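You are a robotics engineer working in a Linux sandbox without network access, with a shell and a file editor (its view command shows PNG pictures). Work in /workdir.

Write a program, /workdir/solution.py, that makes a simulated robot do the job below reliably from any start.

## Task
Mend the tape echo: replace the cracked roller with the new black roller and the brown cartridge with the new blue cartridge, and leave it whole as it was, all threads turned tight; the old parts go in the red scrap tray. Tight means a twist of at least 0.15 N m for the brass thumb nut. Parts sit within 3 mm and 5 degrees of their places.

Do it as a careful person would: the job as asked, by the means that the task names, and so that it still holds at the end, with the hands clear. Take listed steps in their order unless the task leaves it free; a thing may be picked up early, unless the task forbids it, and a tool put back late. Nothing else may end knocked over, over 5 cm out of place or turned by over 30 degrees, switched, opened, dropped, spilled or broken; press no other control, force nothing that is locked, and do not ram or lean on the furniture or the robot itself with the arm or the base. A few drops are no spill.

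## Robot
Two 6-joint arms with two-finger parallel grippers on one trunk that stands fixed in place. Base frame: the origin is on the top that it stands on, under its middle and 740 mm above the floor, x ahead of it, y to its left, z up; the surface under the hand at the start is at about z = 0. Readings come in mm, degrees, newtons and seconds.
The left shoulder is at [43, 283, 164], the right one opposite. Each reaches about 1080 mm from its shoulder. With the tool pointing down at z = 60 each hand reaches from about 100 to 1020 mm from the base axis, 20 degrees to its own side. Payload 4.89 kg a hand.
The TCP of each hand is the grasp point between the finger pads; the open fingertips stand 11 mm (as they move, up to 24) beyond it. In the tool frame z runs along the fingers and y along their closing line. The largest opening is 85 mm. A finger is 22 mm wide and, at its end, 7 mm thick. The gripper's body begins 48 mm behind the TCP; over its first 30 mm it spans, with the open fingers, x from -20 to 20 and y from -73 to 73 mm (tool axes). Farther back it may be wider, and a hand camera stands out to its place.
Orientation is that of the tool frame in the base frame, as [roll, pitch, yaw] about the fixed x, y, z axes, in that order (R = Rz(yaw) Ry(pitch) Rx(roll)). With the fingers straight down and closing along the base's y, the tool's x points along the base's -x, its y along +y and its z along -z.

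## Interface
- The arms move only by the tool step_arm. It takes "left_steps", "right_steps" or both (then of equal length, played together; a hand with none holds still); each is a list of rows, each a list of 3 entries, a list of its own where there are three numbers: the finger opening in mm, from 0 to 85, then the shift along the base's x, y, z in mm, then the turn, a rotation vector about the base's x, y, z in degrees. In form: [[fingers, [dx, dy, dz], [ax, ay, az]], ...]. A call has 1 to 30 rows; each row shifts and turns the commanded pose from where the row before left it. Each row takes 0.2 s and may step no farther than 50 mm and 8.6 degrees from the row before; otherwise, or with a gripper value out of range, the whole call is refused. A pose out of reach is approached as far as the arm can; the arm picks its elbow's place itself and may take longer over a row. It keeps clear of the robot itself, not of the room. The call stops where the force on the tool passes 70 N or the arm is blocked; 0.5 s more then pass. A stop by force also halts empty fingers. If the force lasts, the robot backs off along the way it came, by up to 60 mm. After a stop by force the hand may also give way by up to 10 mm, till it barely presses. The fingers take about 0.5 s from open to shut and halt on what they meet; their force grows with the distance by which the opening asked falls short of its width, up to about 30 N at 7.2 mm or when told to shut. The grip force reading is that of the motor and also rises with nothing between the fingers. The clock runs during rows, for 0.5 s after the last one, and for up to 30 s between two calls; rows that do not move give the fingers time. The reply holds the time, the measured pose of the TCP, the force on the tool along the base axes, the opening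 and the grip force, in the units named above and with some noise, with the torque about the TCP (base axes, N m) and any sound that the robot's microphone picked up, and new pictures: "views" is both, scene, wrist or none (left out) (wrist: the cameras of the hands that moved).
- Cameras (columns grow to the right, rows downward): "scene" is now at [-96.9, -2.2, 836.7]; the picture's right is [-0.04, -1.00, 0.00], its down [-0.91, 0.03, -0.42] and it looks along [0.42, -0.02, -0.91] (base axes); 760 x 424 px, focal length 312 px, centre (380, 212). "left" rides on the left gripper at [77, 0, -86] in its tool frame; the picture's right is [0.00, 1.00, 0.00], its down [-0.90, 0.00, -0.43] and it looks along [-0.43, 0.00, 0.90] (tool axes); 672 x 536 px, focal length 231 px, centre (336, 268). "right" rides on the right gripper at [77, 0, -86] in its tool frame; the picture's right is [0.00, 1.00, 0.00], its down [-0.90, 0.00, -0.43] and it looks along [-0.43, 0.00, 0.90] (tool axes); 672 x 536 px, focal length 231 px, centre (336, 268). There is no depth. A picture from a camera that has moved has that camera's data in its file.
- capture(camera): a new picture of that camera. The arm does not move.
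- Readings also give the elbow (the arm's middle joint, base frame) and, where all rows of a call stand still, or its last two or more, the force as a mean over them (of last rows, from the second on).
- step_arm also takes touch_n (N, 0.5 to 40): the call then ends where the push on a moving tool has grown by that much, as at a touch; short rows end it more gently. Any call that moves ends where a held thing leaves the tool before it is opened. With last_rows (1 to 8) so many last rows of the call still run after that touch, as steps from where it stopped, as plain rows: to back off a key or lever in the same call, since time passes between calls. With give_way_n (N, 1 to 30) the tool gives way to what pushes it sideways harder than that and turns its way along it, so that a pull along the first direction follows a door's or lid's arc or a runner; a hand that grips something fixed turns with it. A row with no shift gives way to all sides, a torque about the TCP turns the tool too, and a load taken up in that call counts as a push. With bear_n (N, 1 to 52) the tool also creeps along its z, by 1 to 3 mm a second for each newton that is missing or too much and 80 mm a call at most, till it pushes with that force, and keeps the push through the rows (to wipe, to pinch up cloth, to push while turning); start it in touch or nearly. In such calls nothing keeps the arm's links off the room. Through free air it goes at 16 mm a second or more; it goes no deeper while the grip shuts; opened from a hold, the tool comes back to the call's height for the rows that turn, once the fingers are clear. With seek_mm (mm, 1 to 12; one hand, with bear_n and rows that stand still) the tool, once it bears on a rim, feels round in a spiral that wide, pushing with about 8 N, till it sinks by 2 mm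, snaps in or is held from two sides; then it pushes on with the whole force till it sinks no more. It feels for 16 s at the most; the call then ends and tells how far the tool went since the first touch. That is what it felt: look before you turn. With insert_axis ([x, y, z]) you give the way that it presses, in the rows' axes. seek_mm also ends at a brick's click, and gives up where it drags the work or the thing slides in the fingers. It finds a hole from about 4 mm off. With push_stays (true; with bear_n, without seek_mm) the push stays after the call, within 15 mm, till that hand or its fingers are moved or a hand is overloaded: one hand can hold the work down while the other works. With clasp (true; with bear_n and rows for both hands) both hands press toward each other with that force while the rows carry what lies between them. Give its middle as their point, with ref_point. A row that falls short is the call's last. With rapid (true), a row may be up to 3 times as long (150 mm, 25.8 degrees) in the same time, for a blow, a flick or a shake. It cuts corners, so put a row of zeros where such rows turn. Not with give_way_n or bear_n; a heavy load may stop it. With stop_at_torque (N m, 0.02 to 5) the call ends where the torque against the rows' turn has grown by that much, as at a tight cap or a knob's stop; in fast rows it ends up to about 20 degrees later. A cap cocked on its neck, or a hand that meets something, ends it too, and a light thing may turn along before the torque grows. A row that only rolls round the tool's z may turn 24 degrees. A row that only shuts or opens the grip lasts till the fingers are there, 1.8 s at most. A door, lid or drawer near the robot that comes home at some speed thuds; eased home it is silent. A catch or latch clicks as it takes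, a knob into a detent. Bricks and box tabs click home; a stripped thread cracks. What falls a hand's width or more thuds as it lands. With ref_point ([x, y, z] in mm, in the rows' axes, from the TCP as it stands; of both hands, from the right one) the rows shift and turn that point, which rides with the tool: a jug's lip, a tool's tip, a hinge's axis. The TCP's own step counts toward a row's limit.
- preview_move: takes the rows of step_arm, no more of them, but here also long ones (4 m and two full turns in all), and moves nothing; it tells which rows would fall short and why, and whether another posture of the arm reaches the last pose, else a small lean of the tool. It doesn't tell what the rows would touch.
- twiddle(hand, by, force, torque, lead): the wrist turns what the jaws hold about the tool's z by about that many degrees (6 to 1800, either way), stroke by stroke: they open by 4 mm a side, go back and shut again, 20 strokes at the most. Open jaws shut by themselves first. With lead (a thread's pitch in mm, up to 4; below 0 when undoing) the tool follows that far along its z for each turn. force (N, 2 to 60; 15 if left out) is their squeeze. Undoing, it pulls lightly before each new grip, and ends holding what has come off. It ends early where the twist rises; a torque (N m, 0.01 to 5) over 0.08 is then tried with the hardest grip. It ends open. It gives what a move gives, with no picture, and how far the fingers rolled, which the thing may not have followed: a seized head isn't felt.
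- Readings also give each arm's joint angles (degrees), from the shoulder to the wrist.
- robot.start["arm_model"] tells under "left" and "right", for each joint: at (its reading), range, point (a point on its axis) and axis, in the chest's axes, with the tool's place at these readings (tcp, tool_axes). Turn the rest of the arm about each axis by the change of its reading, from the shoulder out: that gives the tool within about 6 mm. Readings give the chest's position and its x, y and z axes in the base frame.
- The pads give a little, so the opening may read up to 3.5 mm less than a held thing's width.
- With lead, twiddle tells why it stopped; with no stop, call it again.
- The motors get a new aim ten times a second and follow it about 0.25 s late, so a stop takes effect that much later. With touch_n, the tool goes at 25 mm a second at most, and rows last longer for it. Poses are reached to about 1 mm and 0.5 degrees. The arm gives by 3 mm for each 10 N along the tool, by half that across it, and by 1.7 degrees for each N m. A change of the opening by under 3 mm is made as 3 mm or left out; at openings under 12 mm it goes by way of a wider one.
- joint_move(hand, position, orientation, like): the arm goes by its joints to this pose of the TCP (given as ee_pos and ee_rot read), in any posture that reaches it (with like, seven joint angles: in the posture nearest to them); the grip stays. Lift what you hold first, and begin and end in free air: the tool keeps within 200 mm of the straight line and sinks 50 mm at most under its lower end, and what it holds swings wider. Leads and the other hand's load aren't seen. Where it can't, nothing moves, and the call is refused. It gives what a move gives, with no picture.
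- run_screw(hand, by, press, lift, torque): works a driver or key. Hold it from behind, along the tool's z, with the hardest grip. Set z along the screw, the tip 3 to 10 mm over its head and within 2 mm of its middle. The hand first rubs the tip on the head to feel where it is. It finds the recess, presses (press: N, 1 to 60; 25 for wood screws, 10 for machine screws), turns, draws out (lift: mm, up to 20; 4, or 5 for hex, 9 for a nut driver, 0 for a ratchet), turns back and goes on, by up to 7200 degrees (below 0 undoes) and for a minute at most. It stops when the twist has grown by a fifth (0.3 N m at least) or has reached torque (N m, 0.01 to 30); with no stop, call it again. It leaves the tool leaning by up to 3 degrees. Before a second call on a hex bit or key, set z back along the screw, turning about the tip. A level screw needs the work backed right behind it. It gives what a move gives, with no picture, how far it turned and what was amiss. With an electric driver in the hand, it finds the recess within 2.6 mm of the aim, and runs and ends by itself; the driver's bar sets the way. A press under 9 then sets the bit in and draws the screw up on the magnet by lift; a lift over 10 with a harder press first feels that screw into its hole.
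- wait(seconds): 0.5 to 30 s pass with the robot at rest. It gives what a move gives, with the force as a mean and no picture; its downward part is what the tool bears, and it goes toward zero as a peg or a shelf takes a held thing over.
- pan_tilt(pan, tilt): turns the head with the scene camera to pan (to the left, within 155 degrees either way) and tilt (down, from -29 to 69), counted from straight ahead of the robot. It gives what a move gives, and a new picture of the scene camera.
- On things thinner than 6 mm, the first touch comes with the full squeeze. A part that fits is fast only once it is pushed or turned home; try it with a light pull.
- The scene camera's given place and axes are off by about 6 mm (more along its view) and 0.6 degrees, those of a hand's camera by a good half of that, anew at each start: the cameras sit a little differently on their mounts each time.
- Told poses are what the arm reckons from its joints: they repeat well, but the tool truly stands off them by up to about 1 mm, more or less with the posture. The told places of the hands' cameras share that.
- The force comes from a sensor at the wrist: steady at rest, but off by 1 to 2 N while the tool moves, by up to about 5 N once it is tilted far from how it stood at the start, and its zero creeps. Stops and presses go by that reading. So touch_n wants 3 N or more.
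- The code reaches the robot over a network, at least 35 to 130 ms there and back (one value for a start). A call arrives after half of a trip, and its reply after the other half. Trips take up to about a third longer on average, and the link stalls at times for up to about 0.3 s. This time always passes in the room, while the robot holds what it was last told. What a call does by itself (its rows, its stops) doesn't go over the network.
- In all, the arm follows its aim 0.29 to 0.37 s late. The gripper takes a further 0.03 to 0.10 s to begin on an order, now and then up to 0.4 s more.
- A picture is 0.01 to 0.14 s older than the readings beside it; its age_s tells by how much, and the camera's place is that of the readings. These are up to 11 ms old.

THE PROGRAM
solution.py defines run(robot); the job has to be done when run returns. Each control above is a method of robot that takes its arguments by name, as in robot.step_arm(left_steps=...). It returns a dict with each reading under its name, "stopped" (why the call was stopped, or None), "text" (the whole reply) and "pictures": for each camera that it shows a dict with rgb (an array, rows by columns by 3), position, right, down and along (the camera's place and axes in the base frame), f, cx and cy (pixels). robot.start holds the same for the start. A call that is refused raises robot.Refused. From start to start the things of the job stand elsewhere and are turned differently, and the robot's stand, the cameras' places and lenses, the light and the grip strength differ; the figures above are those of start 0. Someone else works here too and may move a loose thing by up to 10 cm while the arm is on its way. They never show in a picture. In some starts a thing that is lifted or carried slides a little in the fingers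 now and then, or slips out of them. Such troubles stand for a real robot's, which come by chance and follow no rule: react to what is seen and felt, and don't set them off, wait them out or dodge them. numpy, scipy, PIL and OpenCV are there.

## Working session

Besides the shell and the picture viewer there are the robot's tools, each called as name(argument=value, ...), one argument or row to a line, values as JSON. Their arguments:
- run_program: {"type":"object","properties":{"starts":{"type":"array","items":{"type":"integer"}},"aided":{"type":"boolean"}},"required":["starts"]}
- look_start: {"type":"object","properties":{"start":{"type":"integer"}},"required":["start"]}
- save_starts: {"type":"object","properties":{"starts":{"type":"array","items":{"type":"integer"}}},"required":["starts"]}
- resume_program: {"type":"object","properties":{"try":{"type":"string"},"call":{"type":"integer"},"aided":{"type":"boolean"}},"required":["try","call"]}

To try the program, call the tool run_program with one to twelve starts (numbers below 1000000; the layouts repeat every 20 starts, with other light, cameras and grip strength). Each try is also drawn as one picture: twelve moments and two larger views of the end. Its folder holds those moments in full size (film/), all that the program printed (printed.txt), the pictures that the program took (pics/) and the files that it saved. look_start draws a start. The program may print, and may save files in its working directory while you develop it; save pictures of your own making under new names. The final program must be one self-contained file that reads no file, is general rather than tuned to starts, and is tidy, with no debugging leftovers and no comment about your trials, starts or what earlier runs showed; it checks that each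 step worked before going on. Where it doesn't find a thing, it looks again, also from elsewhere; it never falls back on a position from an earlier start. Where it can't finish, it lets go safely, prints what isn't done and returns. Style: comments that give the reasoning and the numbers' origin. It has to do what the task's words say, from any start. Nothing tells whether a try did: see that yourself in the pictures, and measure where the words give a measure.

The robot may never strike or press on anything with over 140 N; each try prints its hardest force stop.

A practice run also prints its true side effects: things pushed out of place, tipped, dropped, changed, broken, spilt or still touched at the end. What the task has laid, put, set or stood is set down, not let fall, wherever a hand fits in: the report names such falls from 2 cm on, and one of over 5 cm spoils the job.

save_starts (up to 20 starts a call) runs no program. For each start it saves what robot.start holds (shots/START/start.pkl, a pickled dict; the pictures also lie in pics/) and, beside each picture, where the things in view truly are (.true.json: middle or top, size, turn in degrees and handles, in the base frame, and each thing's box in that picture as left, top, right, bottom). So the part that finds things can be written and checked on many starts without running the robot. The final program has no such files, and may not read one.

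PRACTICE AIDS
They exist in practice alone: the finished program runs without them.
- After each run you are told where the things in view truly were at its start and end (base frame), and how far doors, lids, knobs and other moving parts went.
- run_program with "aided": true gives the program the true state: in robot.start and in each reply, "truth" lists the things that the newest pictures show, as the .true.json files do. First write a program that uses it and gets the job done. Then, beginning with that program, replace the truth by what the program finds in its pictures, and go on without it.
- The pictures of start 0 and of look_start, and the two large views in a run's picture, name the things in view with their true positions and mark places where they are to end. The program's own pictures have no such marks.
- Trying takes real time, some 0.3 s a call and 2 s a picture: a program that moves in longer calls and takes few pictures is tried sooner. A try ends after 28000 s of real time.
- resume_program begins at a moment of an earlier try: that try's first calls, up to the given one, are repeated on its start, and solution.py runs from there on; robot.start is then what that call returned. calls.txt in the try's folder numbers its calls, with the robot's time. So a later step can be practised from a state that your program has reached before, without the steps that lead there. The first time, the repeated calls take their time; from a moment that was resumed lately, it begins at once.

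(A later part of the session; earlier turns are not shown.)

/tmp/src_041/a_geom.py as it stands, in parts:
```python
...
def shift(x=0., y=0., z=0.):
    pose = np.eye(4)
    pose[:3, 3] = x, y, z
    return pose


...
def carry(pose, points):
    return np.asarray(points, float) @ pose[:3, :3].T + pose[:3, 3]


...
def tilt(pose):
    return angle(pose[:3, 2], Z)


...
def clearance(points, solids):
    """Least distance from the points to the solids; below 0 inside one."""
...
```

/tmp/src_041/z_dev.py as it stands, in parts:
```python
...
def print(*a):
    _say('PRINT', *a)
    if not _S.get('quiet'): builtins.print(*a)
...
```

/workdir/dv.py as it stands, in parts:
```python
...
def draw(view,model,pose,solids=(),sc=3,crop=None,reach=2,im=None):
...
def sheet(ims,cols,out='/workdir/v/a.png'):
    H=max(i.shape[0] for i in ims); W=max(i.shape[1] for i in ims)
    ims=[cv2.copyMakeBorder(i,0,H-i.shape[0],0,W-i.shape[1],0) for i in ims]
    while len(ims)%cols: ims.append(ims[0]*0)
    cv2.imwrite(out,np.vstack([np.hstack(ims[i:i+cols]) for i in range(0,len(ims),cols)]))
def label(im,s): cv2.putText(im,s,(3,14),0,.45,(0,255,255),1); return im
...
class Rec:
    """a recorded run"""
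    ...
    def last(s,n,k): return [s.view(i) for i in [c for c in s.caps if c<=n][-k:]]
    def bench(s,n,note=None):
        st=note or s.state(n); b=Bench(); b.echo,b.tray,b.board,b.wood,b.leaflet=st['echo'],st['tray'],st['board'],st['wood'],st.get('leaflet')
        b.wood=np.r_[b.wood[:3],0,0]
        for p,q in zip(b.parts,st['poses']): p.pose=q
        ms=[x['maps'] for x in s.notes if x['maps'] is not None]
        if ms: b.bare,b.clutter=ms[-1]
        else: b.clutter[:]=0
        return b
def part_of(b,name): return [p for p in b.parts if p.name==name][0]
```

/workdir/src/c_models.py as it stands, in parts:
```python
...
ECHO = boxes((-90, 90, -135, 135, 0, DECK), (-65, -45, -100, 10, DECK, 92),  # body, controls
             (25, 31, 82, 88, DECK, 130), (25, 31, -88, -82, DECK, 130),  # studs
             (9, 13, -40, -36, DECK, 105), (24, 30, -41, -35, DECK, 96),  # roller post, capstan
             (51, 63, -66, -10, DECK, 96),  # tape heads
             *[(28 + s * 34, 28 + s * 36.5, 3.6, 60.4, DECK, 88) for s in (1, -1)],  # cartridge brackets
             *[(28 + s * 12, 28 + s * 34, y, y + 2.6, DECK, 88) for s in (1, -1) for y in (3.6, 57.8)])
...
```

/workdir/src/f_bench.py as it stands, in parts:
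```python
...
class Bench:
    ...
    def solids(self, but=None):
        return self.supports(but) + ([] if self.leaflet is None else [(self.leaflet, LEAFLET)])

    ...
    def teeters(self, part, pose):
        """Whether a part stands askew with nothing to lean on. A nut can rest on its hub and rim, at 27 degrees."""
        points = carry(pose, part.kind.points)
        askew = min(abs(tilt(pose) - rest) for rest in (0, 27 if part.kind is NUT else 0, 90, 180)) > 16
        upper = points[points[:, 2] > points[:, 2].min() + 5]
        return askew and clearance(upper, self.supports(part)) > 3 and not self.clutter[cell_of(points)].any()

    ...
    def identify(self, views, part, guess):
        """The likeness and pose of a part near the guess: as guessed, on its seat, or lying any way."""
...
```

```bash
cd /workdir; cat src/p_job.py src/z_dev.py; cat id3.py; cat id2.py; cat /tmp/f2.py
```

```text
# ---------------------------------------------------------------------------------------------
# The job
# ---------------------------------------------------------------------------------------------

class Mender(Hand):
    PITCH = 0.8  # of the studs' thread, mm
    STROKE = 320  # degrees that the wrist rolls between two grips on a nut
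    TIGHT = 0.22  # N m that must be felt: the 0.15 asked for, and the noise of the wrist's sensor
    SNUG = 0.35  # N m to aim at, since a thread comes undone with less twist than went into it

    # ----- getting ready

    def stow(self):
        """One arm does the job. The other points back and outward, where its shoulder is least in the way."""
        for limb in (self.idle, self.arm):
            limb.go(raised(limb.aim, 470 - limb.aim[2, 3]))
        self.idle.swing_to(-145, 520)

    def survey(self):
        """Find the echo, the tray, the board, the new parts and the free table."""
        arm, bench = self.arm, self.bench
        views = self.overview(self.HIGH)
        if not views:
            raise Setback('the hand gets no view of the table')
        bench.read_wood(views)
        bench.find_leaflet(views)
        if not bench.find_echo(views) and not bench.find_echo(self.overview(self.LOW)):
            raise Lost('the tape echo is not to be seen')
        for part in (bench.cover, *bench.nuts):
            part.pose = bench.seat(part)
        bench.map_table(views)
        self.calibrate()
        for view in views:
            view.pose = view.told @ arm.mount
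        bench.find_leaflet(views)
        bench.find_tray(views)
        bench.find_board(views)
        for part in (bench.cartridges[1], bench.rollers[1]):
            self.search(part, views, bench.board if bench.board is not None else bench.echo)
        bench.map_table(views)

    def calibrate(self):
        """Measure the camera's seat on the hand, and the echo's pose, from pictures all round it."""
        bench, views = self.bench, []
        for x, y, z, yaw, pitch in ((10, -30, 215, -90, 0), (50, 0, 240, 0, 0), (-10, 0, 205, 0, -20),
                                    (70, 0, 205, 0, 20), (20, 0, 185, 0, 0), (10, 30, 215, 90, 0)):
            tool = bench.echo @ standing((x, y, z), yaw) @ turn(Y, pitch) @ DOWN
            views += self.look_from(self.cleared(tool))
        found, echo, mount = bench.fit_echo_and_mount(views)
        note('calibrate', 'echo', found, echo, untwist(mount))
        if found < 0.65:
            raise Setback('the tape echo does not match its pictures')
        bench.echo, self.arm.mount = echo, mount
        for part in (bench.cover, *bench.nuts, bench.cap, bench.rollers[0], bench.cartridges[0]):
            part.pose = bench.seat(part)

    def attempt(self, step):
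        """Do a step, and begin it afresh after a setback."""
        self.misses.clear()
        for _ in range(10):
            try:
                return step()
            except Lost:
                raise
            except Setback as setback:
                print(f'Trying again: {setback}.')
            with contextlib.suppress(Setback):
                self.recover()
        raise Setback('too many setbacks')

    def recover(self):
        """Get back to an empty hand in free air. A part that cannot be parked is set down where it is."""
        if self.is_holding():
            with contextlib.suppress(Setback):
                self.draw(10)
                return self.park()
        if self.is_holding():
            with contextlib.suppress(Setback):
                self.feel(raised(self.arm.aim, -self.arm.aim[2, 3]), 4)
        if self.held:
            part, self.held = self.held, None
            part.pose, part.fell = self.arm.pose @ self.hold, True
            ground = height_map(self.bench.supports(part))[cell_of(part.pose[:3, 3])]
            part.pose[2, 3] = min(part.pose[2, 3], ground + part.kind.foot)
            self.arm.fingers(min(85, round(float(self.arm.read('width'))) + 12))
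        back = self.arm.line(self.arm.aim, self.arm.aim @ shift(z=-30), 10)
        if self.arm.can_follow(back):
            self.arm.run(back)

    # ----- the nuts

    def grip_for_strokes(self, nut, way):
        """Grip a nut on its stud with the wrist at the start of a stroke; way is 1 to undo, -1 to do up."""
        nut.pose = standing(nut.pose[:3, 3], heading(self.bench.echo))
        joints = self.arm.solve(nut.pose @ NUT.grip())
        if joints is None:
            raise OutOfReach(f'the arm cannot get at the {nut.name}')
        roll = joints[5] * self.arm.axes[5, 2]
        self.grasp(nut, NUT.grip(-way * self.STROKE / 2 - roll), NUT.width, 38)

    def roll(self, degrees, pace, lead=0., **options):
        """Roll the wrist by pace degrees a row, rising by lead mm a turn. Returns why it stopped, or None."""
        turns = np.linspace(0, degrees, int(np.ceil(abs(degrees) / pace)) + 1)[1:]
        return self.arm.run([raised(self.arm.aim, lead * by / 360) @ turn(Z, -by) for by in turns], **options)

    def stroke(self, way, torque):
        """Turn the nut through one stroke, following the thread. Returns whether it resisted, and the mean load."""
        load = self.arm.read('contact_force')
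        stopped = self.roll(way * self.STROKE, 23, self.PITCH, stop_at_torque=torque)
        return bool(stopped), (load + self.arm.read('contact_force')) / 2

    def swing_back(self, nut, way, side_load):
        """Open, roll back to the start of a stroke, and grip again.

        The hand also gives way to the side load of the last stroke (the arm yields 0.15 mm a
        newton), so that it comes to turn about the stud's true axis and does not shove the echo.
        """
        start = shift(*np.clip(0.1 * side_load[:2], -0.6, 0.6)) @ self.arm.aim
        nut.pose = start @ self.hold
        back = way * self.STROKE / 2 + self.arm.joints[5] * self.arm.axes[5, 2]
        turns = np.linspace(0, back, int(np.ceil(abs(back) / 23)) + 1)
        self.arm.follow([start] + [start @ turn(Z, by) for by in turns], [36] * (len(turns) + 1))
        self.pinch(nut, NUT.width)

    def loosen(self, nut):
        """Break a nut's hold slowly, since in a fast stroke the pads can ride over its knurls.

        They come every 45 degrees, so a nut that follows for 60 with hardly any twist is loose.
        """
        for _ in range(20):
            self.roll(60, 2)
            self.swing_back(nut, 1, ORIGIN)
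            tight = self.roll(60, 5, stop_at_torque=0.1)
            self.swing_back(nut, 1, ORIGIN)
            if not tight:
                return
        self.let_go()
        raise Setback('the nut does not come loose')

    def pulls_free(self):
        """Whether the gripped nut follows a light pull; on its thread it holds back by 3 N a mm."""
        arm, gripped = self.arm, self.arm.aim
        at_rest = arm.read('contact_force')[2]
        for up in (2.5, 5):
            arm.follow([raised(gripped, up)] * 3)
            if at_rest - arm.read('contact_force')[2] > 2.5:
                arm.follow([gripped] * 2)
                return False
        return True

    def unscrew(self, nut):
        """Turn a nut till it is free, and lift it off its stud. The thread is 5 mm long."""
        undone = self.bench.offset(nut)[1]
        self.grip_for_strokes(nut, 1)
        self.loosen(nut)
        for _ in range(12):
            resisted, load = self.stroke(1, 0.2)
            if resisted:
                break
            undone += self.PITCH * self.STROKE / 360
            if undone > 3.3 and self.pulls_free():
                return self.draw(16, 12)
            self.swing_back(nut, 1, load)
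        self.let_go()
        raise Setback('the nut does not come free')

    def on_stud(self, nut):
        aside, up, askew = self.bench.offset(nut)
        return aside < 3.5 and up < 12 and askew < 15

    def remove_nut(self, nut):
        self.locate(nut)
        if self.on_stud(nut):
            self.unscrew(nut)
        elif self.on_table(nut):
            return
        else:
            self.take(nut)
            self.draw(20)
        self.park()
        self.locate(nut)

    def tighten(self, degrees, torque):
        return 'rose to the torque asked' in self.arm.twiddle(by=degrees, force=30, torque=torque, lead=self.PITCH)

    def fit_nut(self, nut):
        """Start a nut on its stud, run it down and tighten it."""
        self.locate(nut)
        if not self.on_stud(nut):
            self.take(nut)
            self.draw(15)
            self.insert(nut, 14, 5.5, 6)
            self.let_go()
            self.locate(nut)
            if not self.on_stud(nut):
                raise Setback('the nut is not on its stud')
        self.grip_for_strokes(nut, -1)
        for _ in range(12):
            resisted, load = self.stroke(-1, 0.1)
            if resisted:
                break
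            self.swing_back(nut, -1, load)
        nut.pose, self.held = self.arm.aim @ self.hold, None
        self.arm.fingers(36)
        self.arm.go(self.bench.seat(nut) @ NUT.grip())
        if not any(self.tighten(200, self.TIGHT) for _ in range(3)):
            raise Setback('the nut does not get tight')
        self.tighten(40, self.SNUG)  # weak fingers slip before that, which does no harm
        self.arm.fingers(38)
        self.verify_seated(nut, 1.5)

    # ----- the other parts

    def on_table(self, part):
        """Whether a part lies on the table, clear of the echo; a large one, which could hide them, of all things."""
        points = carry(part.pose, part.kind.points)
        others = [(self.bench.echo, ECHO)] if part.kind.is_round else self.bench.supports(part)
        return points[:, 2].min() < 12 and clearance(points, others) > 3

    def lift_out(self, part):
        """Take a part, and draw it clear of any post, stud or bracket."""
        part.fell = False
        self.take(part)
        on_echo = part.pose[2, 3] > DECK
        self.draw(52 if on_echo and part.kind is COVER else 24 if on_echo else 15, 40 if part.kind is CAP else 20)

    def remove(self, part):
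        self.locate(part)
        if not self.on_table(part):
            self.lift_out(part)
            self.park()
            self.locate(part)

    def look_at_tray(self):
        bench = self.bench
        if bench.tray is None or not bench.find_tray(self.close_views(bench.tray[:3, 3], 70, 140, 1)):
            if not any(bench.find_tray(self.overview(places)) for places in (self.HIGH, self.LOW)):
                raise Lost('the scrap tray is not to be seen')

    def must_leave_room(self, part):
        """The roller keeps to one end of the tray as long as the cartridge is still to come."""
        return part.kind.is_round and not self.bench.in_tray(self.bench.cartridges[0])

    def is_scrapped(self, part):
        """Whether a part lies where it should in the tray, going by fresh pictures of both."""
        self.locate(part)
        if part.pose[2, 3] > DECK:
            return False
        self.look_at_tray()
        in_the_way = self.must_leave_room(part) and abs((inv(self.bench.tray) @ part.pose)[1, 3]) < 28
        return self.bench.in_tray(part) and not in_the_way

    def place_in_tray(self):
        """The tool's pose that lays the held part on the tray's floor."""
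        bench = self.bench
        local = carry(inv(bench.tray), CELLS)
        empty = (abs(local[..., :2]) < (56, 71)).all(2) & (bench.heights(self.held) < TRAY_FLOOR + 1)
        if self.must_leave_room(self.held):
            empty &= local[..., 1] * np.sign(carry(inv(bench.tray), bench.echo[:3, 3])[1]) > 18
        for margin in (6, 3):
            tool = self.landing(empty, TRAY_FLOOR, margin)
            if tool is not None:
                return tool
        raise Setback('there is no room in the tray')

    def scrap(self, part):
        bench = self.bench
        if bench.tray is None:
            self.look_at_tray()
        if not self.is_scrapped(part) or part.fell:
            self.lift_out(part)
            tool = self.place_in_tray()
            self.travel(raised(tool, self.OVER))
            view = self.look()
            tray, found = fit([view], tray_edges, bench.tray, FLAT, (8, 6, 4, 3, 2), bench.loose())
            note('tray', 'red scrap tray', found, tray, untwist(inv(bench.tray) @ tray))
            if found < 0.3 or norm((tray - bench.tray)[:2, 3]) > 6:
                self.look_at_tray()
                tool = self.place_in_tray()
            if self.lower(tool) > 12:
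                raise Setback(f'something is in the way of the {part.name}')
            self.let_go()
            if not self.is_scrapped(part):
                raise Setback(f'the {part.name} is not in the tray')

    def scrap_cartridge(self, cartridge):
        """Look first how the roller lies by now, since the cartridge needs most of the tray."""
        if cartridge.fell:  # it may have landed on the roller
            self.remove(cartridge)
        self.scrap(self.bench.rollers[0])
        self.scrap(cartridge)

    def insert(self, part, entry, rest, force):
        """Lower the held part to its seat; it can meet a rim from entry mm above, and ends at rest mm."""
        arm, bench = self.arm, self.bench
        self.travel(raised(bench.seat(part) @ inv(self.hold), entry + 12))
        view = self.look()
        self.check_hold(view)
        self.check_echo([view], part)
        goal = bench.seat(part) @ inv(self.hold)
        if angle(goal[:3, 2], -Z) > 16 or abs(self.hold[0, 3]) > 9:
            raise Setback('it has shifted too far in the fingers')
        arm.go(raised(goal, entry + 5))
        short = self.feel(raised(goal, rest - 3), 4, 5)
        note('insert', part.name, short - 3, arm.pose @ self.hold)
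        if short > 3 + 2.5:
            stopped = arm.run([arm.aim] * 3, bear_n=force, seek_mm=4, insert_axis=[0, 0, -1])
            short = (arm.pose[2, 3] - goal[2, 3]) - rest + 3
            note('seek', part.name, short - 3, arm.pose @ self.hold)
            if short > 3 + 3 or 'left the tool' in (stopped or ''):
                raise Setback('it does not go in')

    def is_seated(self, part, height):
        aside, up, askew = self.bench.offset(part)
        return aside < 2.2 and -4 < up < height and askew < 3.5

    def verify_seated(self, part, height):
        self.locate(part)
        note('seated', part.name, 0, part.pose, self.bench.offset(part))
        if not self.is_seated(part, height):
            raise Setback('it does not sit in its place')

    def install(self, part):
        self.locate(part)
        if not self.is_seated(part, 2) or part.fell:
            self.lift_out(part)
            self.insert(part, 17 if part.kind is COVER else 22 if part.kind.is_round else 8, 0, 6)
            self.let_go()
            self.verify_seated(part, 2)

    def fit_cap(self, cap):
        """Start the cap on the post, then press it home with the shut fingertips.

        It stands only 1 mm higher before it snaps in, so the sound has to tell.
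        """
        self.locate(cap)
        self.lift_out(cap)
        self.arm.heard = ''
        self.insert(cap, 8, 1.5, 8)
        self.let_go()
        top = self.bench.seat(cap) @ shift(z=CAP.shape[0, 1, 2] + fingertip(0)) @ DOWN
        self.travel(raised(top, 15), 0)
        self.feel(raised(top, -18), 40, np.inf)
        note('press', cap.name, 0, self.arm.pose)
        self.arm.go(raised(top, 25), pace=10)
        if 'snap' not in self.arm.heard and 'click' not in self.arm.heard:
            raise Setback('the cap did not click')
        self.verify_seated(cap, 2)

    # ----- all of it

    def steps(self):
        """Each step first looks whether it is done already, so doing one again is a check on it."""
        bench = self.bench
        (old_roller, new_roller), (old_cartridge, new_cartridge) = bench.rollers, bench.cartridges
        plan = [*(('take off', self.remove_nut, nut) for nut in bench.nuts),
                ('take off', self.remove, bench.cover), ('pull off', self.remove, bench.cap),
                ('scrap', self.scrap, old_roller), ('fit', self.install, new_roller),
                ('click on', self.fit_cap, bench.cap),
                ('scrap', self.scrap_cartridge, old_cartridge), ('fit', self.install, new_cartridge),
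                ('put on', self.install, bench.cover), *(('tighten', self.fit_nut, nut) for nut in bench.nuts),
                ('check on', self.scrap, old_roller), ('check on', self.scrap, old_cartridge)]
        return [('stow the idle arm', self.stow), ('find the things', self.survey)] + [
            (f'{verb} the {part.name}', functools.partial(step, part)) for verb, step, part in plan]

    def withdraw(self):
        """Leave the hand empty, and high above the work."""
        with contextlib.suppress(Setback):
            self.recover()
        with contextlib.suppress(Setback):
            self.travel(self.cleared(standing(self.HIGH[1][:3]) @ DOWN), 85)


def run(robot):
    mender = Mender(robot)
    to_do = mender.steps()
    try:
        while to_do:
            mender.attempt(to_do[0][1])
            note('done', to_do[0][0])
            to_do.pop(0)
        print('The tape echo is mended, and the old parts are in the tray.')
    except Exception as trouble:  # whatever it is, the hand has to let go safely
        note('trace', traceback.format_exc())
        print(f'Stopped: {trouble}. Not done: ' + '; '.join(name for name, _ in to_do) + '.')
    mender.withdraw()


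# ======== development only ========
import pickle, time, traceback, builtins
np.set_printoptions(precision=2, suppress=True, linewidth=200)
_S = dict(log=None, robot=None)
def _say(*a): builtins.print(*a, file=_S['log'], flush=True)
def print(*a):
    _say('PRINT', *a)
    if not _S.get('quiet'): builtins.print(*a)
def note(tag, name, score=None, pose=None, *more):
    r = _S['robot']; s = ''
    if pose is not None:
        s = '%s tilt %.1f yaw %.1f' % (pose[:3, 3].round(1), tilt(pose), heading(pose))
        key = {'echo': 'green tape', 'red cap': 'roller cap', 'new roller': 'black roller'}.get(name, name.split()[-1] if 'nut' in name else name)
        ts = [t for t in (r.truth or []) if key in t['name'] and 'centre' in t]
        if ts:
            off = {'nut': -1.6, 'cover': -20.4, 'green tape': 65, 'roller cap': .5}.get(key, 0)
            c = carry(pose, off * Z); t = min(ts, key=lambda t: norm(t['centre'] - c))
            s += ' | err %s t%s y%s' % ((c - t['centre']).round(1), t['tilt'], t['yaw'])
    m = _S['mender']; b = m.bench
    if r.f: pickle.dump(('note', dict(tag=tag, name=name, score=score, pose=pose, n=r.n), dict(echo=b.echo, tray=b.tray, board=b.board, leaflet=b.leaflet, wood=b.wood, poses=[p.pose for p in b.parts],
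        mount=m.arm.mount, held=m.held and m.held.name, hold=m.hold, maps=(b.bare, b.clutter) if tag == 'done' else None)), r.f); r.f.flush()
    _say('  *', r.n, tag, name, '' if score is None else '%.2f' % score, s, *[np.round(m, 2) for m in more])
class _Rec:
    def __init__(s, robot):
        s.r = robot; s.start = robot.start; s.Refused = robot.Refused; s.n = 0; s.truth = robot.start.get('truth'); s.f = open('rec.pkl', 'wb')
        s.keep('start', {}, robot.start)
    def keep(s, name, k, r):
        if s.f:
            r = dict(r); r['pictures'] = {c: {a: b for a, b in p.items() if a != 'rgb'} for c, p in (r.get('pictures') or {}).items()}
            pickle.dump((name, k, r), s.f); s.f.flush()
    def __getattr__(s, name):
        def call(**k):
            s.n += 1
            try: r = getattr(s.r, name)(**k)
            except s.Refused as e:
                _say(s.n, name, 'REFUSED', e); s.keep(name, k, {'refused': str(e)}); raise
            s.keep(name, k, r)
            if name == 'capture': s.truth = r.get('truth')
            elif name == 'preview_move':
                if 'fall short' in r['text']: _say(s.n, 'preview', r['text'][:200].replace('\n', ' '))
            else:
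                h = 'right' if 'right_steps' in k or k.get('hand') == 'right' else 'left'
                ex = [x[:110] for x in r['text'].split('\n') if not x.startswith(('left_', 'right_', 'time_s', 'chest', 'head pan', 'left joints', 'right joints', 'stopped in', 'left elbow', 'right elbow'))]
                _say(s.n, 't%.0f' % r['time_s'], name[:4], len(k.get(h + '_steps', ())), *['%s=%s' % (a, b) for a, b in k.items() if 'steps' not in a], r[h + '_ee_pos'], r[h + '_ee_rot'], 'F', r[h + '_contact_force'], 'w', r[h + '_width'], (r['stopped'] or '')[:90], *ex)
            return r
        return call
_init = Mender.__init__
def _init2(s, robot): _init(s, robot); _S['mender'] = s
Mender.__init__ = _init2
_run = run
def run(robot):
    _S['log'] = _S['log'] or open('log.txt', 'w'); _S['robot'] = _Rec(robot); t = time.process_time()
    try: _run(_S['robot'])
    except Exception: print(traceback.format_exc()[-900:])
    _say('cpu', time.process_time() - t)
"""id3.py runs...: identify again where the part was not there"""
from dv import *
import time
KEY={'red cap':'roller cap','new roller':'black roller','cover':'head cover'}
for run in sys.argv[1:]:
    R=Rec(run); k=0
    for x in R.notes:
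        if x['tag']!='inspect' or x['score']>.72 or x['name']=='cover': continue
        n=x['n']; b=R.bench(n,x); p=part_of(b,x['name']); key='nut' if 'nut' in p.name else KEY.get(p.name,p.name)
        caps=[c for c in R.caps if c<=n][-2:]
        ts=[t for c in caps for t in tr(R.calls[c][2].get('truth') or [],key)]
        if any(norm(t['centre']-x['pose'][:3,3])<45 for t in ts) and key!='nut': continue
        if key=='nut' and any(norm(t['centre']-x['pose'][:3,3])<8 for t in ts): continue
        k+=1
        if k>7: continue
        V=R.last(n,2); t0=time.time(); l,P=b.identify(V,p,shift(*x['pose'][:3,3])); dt=time.time()-t0
        e=min([norm(t['centre']-P[:3,3]) for t in ts],default=999)
        print(run[1:3],run[9:],n,p.name[:12],'old %.2f new %.2f t%.0f'%(x['score'],l,tilt(P)),P[:3,3].round(),'true %.0f away'%e,'teeters' if b.teeters(p,P) else '','%.0fs'%dt,flush=True)
"""id2.py runs...: identify again after drops, with the guess that the program had"""
from dv import *
import time
KEY={'red cap':'roller cap','new roller':'black roller','cover':'head cover'}; OFF={'nut':-1.6,'head cover':-20.4,'roller cap':.5}
pat=sys.argv[1]
for run in sys.argv[2:]:
    R=Rec(run); seen=set()
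    for x in R.notes:
        if x['tag']!='inspect' or not any(q in x['name'] for q in pat.split(',')): continue
        n=x['n']; b=R.bench(n,x); p=part_of(b,x['name']); key='nut' if 'nut' in p.name else KEY.get(p.name,p.name)
        caps=[c for c in R.caps if c<=n][-2:]
        ts=[t for c in caps for t in tr(R.calls[c][2].get('truth') or [],key)]
        if not ts: continue
        mid=np.mean([R.reply(c)['left_ee_pos'] for c in caps],0); t=min(ts,key=lambda t:norm((t['centre']-mid)[:2]))
        if norm((t['centre']-mid)[:2])>90: continue
        old=norm(carry(x['pose'],OFF.get(key,0)*Z)-t['centre'])
        odd=t['tilt']>4 and not (key.endswith('roller') and t['tilt']>176) or old>3
        tag=(p.name,tuple(t['centre']),x['score']>.6)
        if not odd or sum(s==tag for s in seen)>0 and old<3: continue
        seen.add(tag); V=R.last(n,2)
        guess=shift(*(np.array(t["centre"])+((9,-7,0) if not p.kind.is_round else (4,-3,4)))); t0=time.time(); l,P=b.identify(V,p,guess); dt=time.time()-t0
        print(run[1:3],run[9:],n,p.name[:12],'old %.2f t%.0f e%.0f | new %.2f t%.0f e%.1f | true t%s z%s'%(x['score'],tilt(x['pose']),old,l,tilt(P),norm(carry(P,OFF.get(key,0)*Z)-t['centre']),t['tilt'],t['centre'][2]),'%.0fs'%dt,flush=True)
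import sys,re
n=0;T=0
for l in sys.stdin:
    m=re.search(r'new ([\d.]+) t(\d+) e([\d.]+) \| true t(\d+) z\S+ (\d+)s',l)
    if not m: print(l.rstrip()); continue
    s,t,e,tt=float(m[1]),int(m[2]),float(m[3]),int(m[4]); d=abs(t-tt); T+=int(m[5])
    if 'rol' in l: d=min(d,abs(180-t-tt))
    if d>12 or e>3 or s<.68: print(l.rstrip())
    else: n+=1
print(n,'fine',T,'s')
```

```bash
cd /workdir; sed -n 88,172p src/n_hand.py; cat dv.py; cat drop.py; cat ed.py; ls runs | tail -40; df -h /workdir | tail -1
```

```text
        Above the fingers the hand's shape is known less well, so there the margin is 7 mm wider.
        A margin below 0 lets the fingers brush things, cloth included.
        """
        local = hand_points(*np.round(openings))
        points, solids = carry(tool, local), self.bench.solids(part)
        tips, body = local[:, 2] > 5, local[:, 2] < -30
        if points[:, 2].min() < min(abs(margin), 0.8):
            return False
        if (self.bench.clutter[cell_of(points)] > points[:, 2] + (25 if margin > 0 else 70)).any():
            return False
        for group, least in ((tips, margin), (body, margin + 7), (~tips & ~body, margin)):
            if clearance(points[group], solids) < least:
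                return False
        joints = self.arm.posture(tool)
        if joints is None:
            return False
        links, heights = self.arm.link_points(joints), cv2.dilate(self.bench.heights(part), disc(Arm.LINK_RADIUS))
        return (links[:, 2] - heights[cell_of(links)]).min() > Arm.LINK_RADIUS

    def feel(self, goal, force=5., expected=0., pace=4.):
        """Go straight to the goal, or as far as a touch. Returns the distance that was left.

        The force reading is noisy in motion, so a touch that comes earlier than expected mm from
        the goal counts only if it comes again at the same place.
        """
        way, left = unit(goal[:3, 3] - self.arm.aim[:3, 3]), np.inf
        for _ in range(4):
            stopped = self.arm.run(self.arm.line(self.arm.aim, goal, pace), touch_n=force)
            if stopped and 'force on the tool changed' not in stopped:
                raise Setback(stopped)
            before, left = left, (goal[:3, 3] - self.arm.pose[:3, 3]) @ way
            if not stopped or left < expected or before - left < 0.7:
                break
        return left

    # ----- finding a part

    def look(self):
        if self.held:
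            self.held.pose = self.arm.pose @ self.hold
        return self.arm.look()

    def look_from(self, tool):
        """A picture from this pose, as a list that is empty if the arm cannot get there."""
        if self.arm.posture(tool) is None:
            return []
        try:
            self.travel(tool, None if self.held else 85)
        except OutOfReach:
            return []
        return [self.look()]

    def close_views(self, point, spread, height, count, part=None):
        """Pictures of what lies within spread of a point, from near by and from different sides."""
        ceiling, bulk, options = self.ceiling(), self.bulk(None if self.held else 85), []
        ring = point + circle(ORIGIN, spread, ANY, 8)[:, :3]
        now = lean_and_yaw(self.arm.aim)[1]
        for yaw, ahead, aside in itertools.product(range(-180, 180, 30), (0, 70), (0, -60, 60)):
            tool = standing(point, yaw) @ shift(ahead, aside, height + ahead / 2) @ DOWN
            tool = raised(tool, max(0, self.rise_needed(tool, bulk, ceiling)))
            eye = carry(tool, CAMERA)
            unseen = hidden(ring, eye, self.bench.solids(part) + [(tool, hand_shape(85))]).mean()
            cost = norm(eye - point) + 300 * unseen + 0.15 * abs(wrap(yaw - now)) + 0.2 * abs(yaw) + 0.3 * abs(aside)
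            options.append((cost, eye, tool))
        views = []
        for _, eye, tool in sorted(options, key=lambda option: option[0]):
            if len(views) < count and all(norm(eye - view.eye) > 70 for view in views):
                views += self.look_from(tool)
        return views

    def inspect(self, part, guess):
        """Look closely for a part round the guess. Returns whether its pose is now known.

        A find that is doubtful, or far from the middle of the pictures, has to stand a second look.
        """
        for again in range(3):
            height = (90 if part.kind is COVER else 65) + 12 * (again % 2)
            views = self.close_views(guess[:3, 3], part.kind.width / 2, height, 2, part)
            if len(views) < 2:
                return False
            likeness, pose = self.bench.identify(views, part, guess)
            note('inspect', part.name, likeness, pose)
            if likeness < LIKELY:
                return False
"""offline helpers"""
import pickle,glob,sys,os
for _f in sorted(glob.glob('/workdir/src/[a-y]_*.py')): exec(compile(open(_f).read(),_f,'exec'))
np.set_printoptions(precision=2,suppress=True,linewidth=170)
def load(f): return pickle.load(open(f if f.endswith('pkl') else f+'.pkl','rb'))
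def tool(r,h):
    T=shift(*r[h+'_ee_pos']); T[:3,:3]=Rotation.from_euler('xyz',r[h+'_ee_rot'],degrees=True).as_matrix(); return T
def oldview(f,mount=np.eye(4)):
    d=load(f); r=d['read']; bl=[]
    for h in ('left','right'):
        if norm(d['pic']['position']-r[h+'_ee_pos'])<130: bl=[(tool(r,h),hand_shape(r[h+'_width']))]
    v=View(d['pic'],mount,bl); v.truth=d['truth']; v.read=r; v.name=f; return v
def tr(truth,name): return [t for t in truth if name in t['name'] and 'centre' in t]
def echo_true(truth):
    t=tr(truth,'green tape')[0]; return standing(t['centre'][:2]+[0],t['yaw']+90)
def draw(view,model,pose,solids=(),sc=3,crop=None,reach=2,im=None):
    if im is None: im=cv2.resize((255*(np.clip(view.rgb,0,255)[...,::-1]/255)**.8).astype('u1'),None,fx=sc,fy=sc,interpolation=cv2.INTER_CUBIC)
    rows,off,con,gain=match(view,model,pose,reach,solids); px=view.project(carry(pose,rows[:,:3]))
    for p,o,c in zip(px,off,con):
        ok=c>EDGE_SEEN and abs(o)<1
        cv2.circle(im,tuple(np.round((p+.5)*sc-.5).astype(int).tolist()),1,(0,255,0) if ok else (255,0,255),-1)
    if crop:
        c=np.round(view.project(pose[:3,3])*sc).astype(int); im=cv2.getRectSubPix(im,(crop,crop),(float(c[0]),float(c[1])))
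    return im[::-1,::-1].copy()
def sheet(ims,cols,out='/workdir/v/a.png'):
    H=max(i.shape[0] for i in ims); W=max(i.shape[1] for i in ims)
    ims=[cv2.copyMakeBorder(i,0,H-i.shape[0],0,W-i.shape[1],0) for i in ims]
    while len(ims)%cols: ims.append(ims[0]*0)
    cv2.imwrite(out,np.vstack([np.hstack(ims[i:i+cols]) for i in range(0,len(ims),cols)]))
def label(im,s): cv2.putText(im,s,(3,14),0,.45,(0,255,255),1); return im
def refine(sets,make,par,fixed=(),iters=8,reaches=None,verbose=True):
    """sets: list of dict(views,pose,slack,mslack,solids(fn)); make(par)->model. Joint fit of the model's numbers."""
    keys=[k for k in par if k not in fixed]; n=len(keys)
    for it in range(iters):
        reach=(reaches or [4,3,3,2,2,2,1.5,1.5,1.5,1.5])[it]
        A=np.eye(n)/9; b=np.zeros(n); model=make(par); rs=[]
        for S in sets:
            sol=S.get('solids',lambda P:[])
            S['pose'],S['q']=fit(S['views'],model,S['pose'],S['slack'],(reach,)*2,sol(S['pose']),S.get('mslack'))
            pose=S['pose']; N=np.zeros((n+12,n+12)); N[n:,n:]=np.diag(1/np.r_[S['slack'],S.get('mslack') or [1e-4]*6]**2); g=np.zeros(n+12)
            for v in S['views']:
                eye=carry(inv(pose),v.eye); base=model(eye); vis=v.sees(carry(pose,base[:,:3]),sol(pose))
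                rows,off,con,gain=match(v,model,pose,reach,sol(pose)); tc=inv(v.pose)@pose; own=gain@tc[:3,:3]; J=[]
                if not len(rows): continue
                for k in keys:
                    m=make({**par,k:par[k]+1e-4})(eye)
                    J.append((((m-base)[vis,:3]/1e-4)*own).sum(1) if m.shape==base.shape else 0*off)
                J=np.c_[np.clip(np.array(J).T,-50,50),own,np.radians(np.cross(rows[:,:3],own)),-gain,-np.radians(np.cross(carry(tc,rows[:,:3]),gain))]
                w=np.clip(con/EDGE_SEEN-.5,0,1)/(1+(off/(.4*reach))**2); N+=J.T*w@J; g+=J.T*w@off; rs.append(off[con>EDGE_SEEN])
            K=N[:n,n:]@inv(N[n:,n:]); A+=N[:n,:n]-K@N[n:,:n]; b+=g[:n]-K@g[n:]
        d=np.linalg.solve(A,b); par={**par,**{k:par[k]+x for k,x in zip(keys,d)}}
    if verbose: print({k:round(float(x),2) for k,x in par.items()},'median |res|',np.median(abs(np.concatenate(rs))).round(3))
    return par
def note(*a): pass
class Rec:
    """a recorded run"""
    def __init__(s,run):
        s.dir='/workdir/runs/'+run; s.calls=[]; s.notes=[]; f=open(s.dir+'/rec.pkl','rb')
        while True:
            try: e=pickle.load(f)
            except Exception: break
            if e[0]=='note': s.notes.append({**e[1],**e[2]})
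            else: s.calls.append(e)
        s.caps=[i for i,c in enumerate(s.calls) if c[0]=='capture']
        s.files=dict(zip(s.caps,[f for f in sorted(glob.glob(s.dir+'/pics/*_left.png'),key=lambda f:int(os.path.basename(f).split('_')[0])) if '/000_' not in f]))
    def reply(s,n):
        while 'left_ee_pos' not in s.calls[n][2]: n-=1
        return s.calls[n][2]
    def state(s,n): return ([x for x in s.notes if x['n']>=n] or s.notes[-1:])[0]
    def view(s,n,mount=None):
        r=s.reply(n); pic=dict(s.calls[n][2]['pictures']['left'],rgb=cv2.imread(s.files[n])[...,::-1])
        v=View(pic,s.state(n)['mount'] if mount is None else mount,[(tool(r,'left'),hand_shape(r['left_width']))]); v.truth=s.calls[n][2].get('truth'); v.tool=tool(r,'left'); v.n=n; return v
    def last(s,n,k): return [s.view(i) for i in [c for c in s.caps if c<=n][-k:]]
    def bench(s,n,note=None):
        st=note or s.state(n); b=Bench(); b.echo,b.tray,b.board,b.wood,b.leaflet=st['echo'],st['tray'],st['board'],st['wood'],st.get('leaflet')
        b.wood=np.r_[b.wood[:3],0,0]
        for p,q in zip(b.parts,st['poses']): p.pose=q
        ms=[x['maps'] for x in s.notes if x['maps'] is not None]
        if ms: b.bare,b.clutter=ms[-1]
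        else: b.clutter[:]=0
        return b
def part_of(b,name): return [p for p in b.parts if p.name==name][0]


# ======== development only: open the fingers in mid carry, to practise recovery ========
_travel = Hand.travel
def _travel2(s, goal, opening=None):
    if 'rng' not in _S:
        _S['rng'] = np.random.default_rng(int(abs(s.arm.robot.start['left_ee_pos'][0] * 10 + s.arm.robot.start['right_ee_pos'][1] * 1000))); _S['drops'] = 0
        _S['quiet'] = True
    rng = _S['rng']
    if s.held and _S['drops'] < 6:
        path = s.route(goal, opening)
        if len(path) > 9 and rng.random() < 0.33 and s.arm.can_follow(path):
            k = int(rng.integers(1, len(path) - 2)); _S['drops'] += 1
            w = min(85, float(s.arm.read('width')) + 14)
            note('DROP', s.held.name, 0, path[k] @ s.hold)
            s.arm.run(path[:k + 2], [0.] * k + [w] * 2); s.arm.fingers(w)
            s.arm.grip = 1.
            raise Setback('DROP')
    return _travel(s, goal, opening)
Hand.travel = _travel2
_run2 = run
def run(robot):
    _run2(robot)
    L = open('log.txt').read().splitlines()
    builtins.print(_S['drops'], 'drops;', [l[6:150] for l in L if l.startswith('PRINT') and 'again' not in l], sum('Trying' in l for l in L), 'retries')
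"""tiny edit helpers"""
def sub(f,old,new,n=1):
    p='/workdir/src/'+f; s=open(p).read(); assert old in s,(f,old[:60]); open(p,'w').write(s.replace(old,new) if n==0 else s.replace(old,new,n))
def between(f,a,b,new):
    p='/workdir/src/'+f; s=open(p).read(); i=s.index(a); j=len(s) if b is None else s.index(b,i+1); open(p,'w').write(s[:i]+new+s[j:])
037_start145
037_start146
037_start147
037_start148
037_start149
037_start150
037_start151
037_start152
038_start153
038_start154
038_start155
038_start156
038_start157
038_start158
038_start159
038_start160
039_start155
039_start157
039_start160
039_start161
039_start162
039_start163
039_start164
039_start165
040_start155
040_start161
040_start162
040_start163
040_start166
040_start167
040_start168
040_start169
041_start155
041_start161
041_start162
041_start163
041_start167
041_start170
041_start171
041_start172
/dev/vda        252G  5.3G   76G   7% /
```

```bash
cd /workdir; cat > id4.py <<'E'
"""id4.py run:n ... : identify again at given calls, and show the overlap"""
from dv import *
ims=[]
for a in sys.argv[1:]:
    run,n=a.split(':'); n=int(n); R=Rec(run[:3]+'_start'+run[4:])
    for x in R.notes:
        if x['tag']=='inspect' and x['n']==n:
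            b=R.bench(n,x); p=part_of(b,x['name']); V=R.last(n,2); l,P=b.identify(V,p,shift(*x['pose'][:3,3]))
            pts=carry(P,p.kind.points)
            cl={o.name:round(float(clearance(pts,[(o.pose,o.kind.shape)])),1) for o in b.parts if o is not p and o.pose is not None}
            cl['echo']=round(float(clearance(pts,[(b.echo,ECHO)])),1)
            print(a,p.name,'%.2f'%l,P[:3,3].round(),'t%.0f'%tilt(P),'teeters',b.teeters(p,P),{k:v for k,v in cl.items() if v<10})
            ims+=[label(draw(v,p.kind.edges,P,b.solids(p),4,260),a) for v in V]
sheet(ims,6)
E
python3 id4.py 041_161:528 040_167:310 040_167:316 040_167:385 040_167:361 039_162:412 039_163:532
```

```text
041_161:528 new roller 0.80 [297. 217.  31.] t57 teeters False {'blue cartridge': -2.8}
040_167:310 new roller 0.61 [394. 220.  24.] t54 teeters False {'blue cartridge': -3.6}
040_167:316 new roller 0.71 [391. 219.  26.] t50 teeters False {'blue cartridge': -0.9}
040_167:385 new roller 0.69 [390. 222.  33.] t61 teeters False {'blue cartridge': -0.0}
040_167:361 new roller 0.68 [444. -23.  47.] t82 teeters False {'cover': -3.5}
039_162:412 new roller 0.60 [187. -33.  93.] t31 teeters False {'echo': -5.9}
039_163:532 cracked roller 0.80 [ 300. -124.   18.] t64 teeters False {'echo': 7.7}
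```

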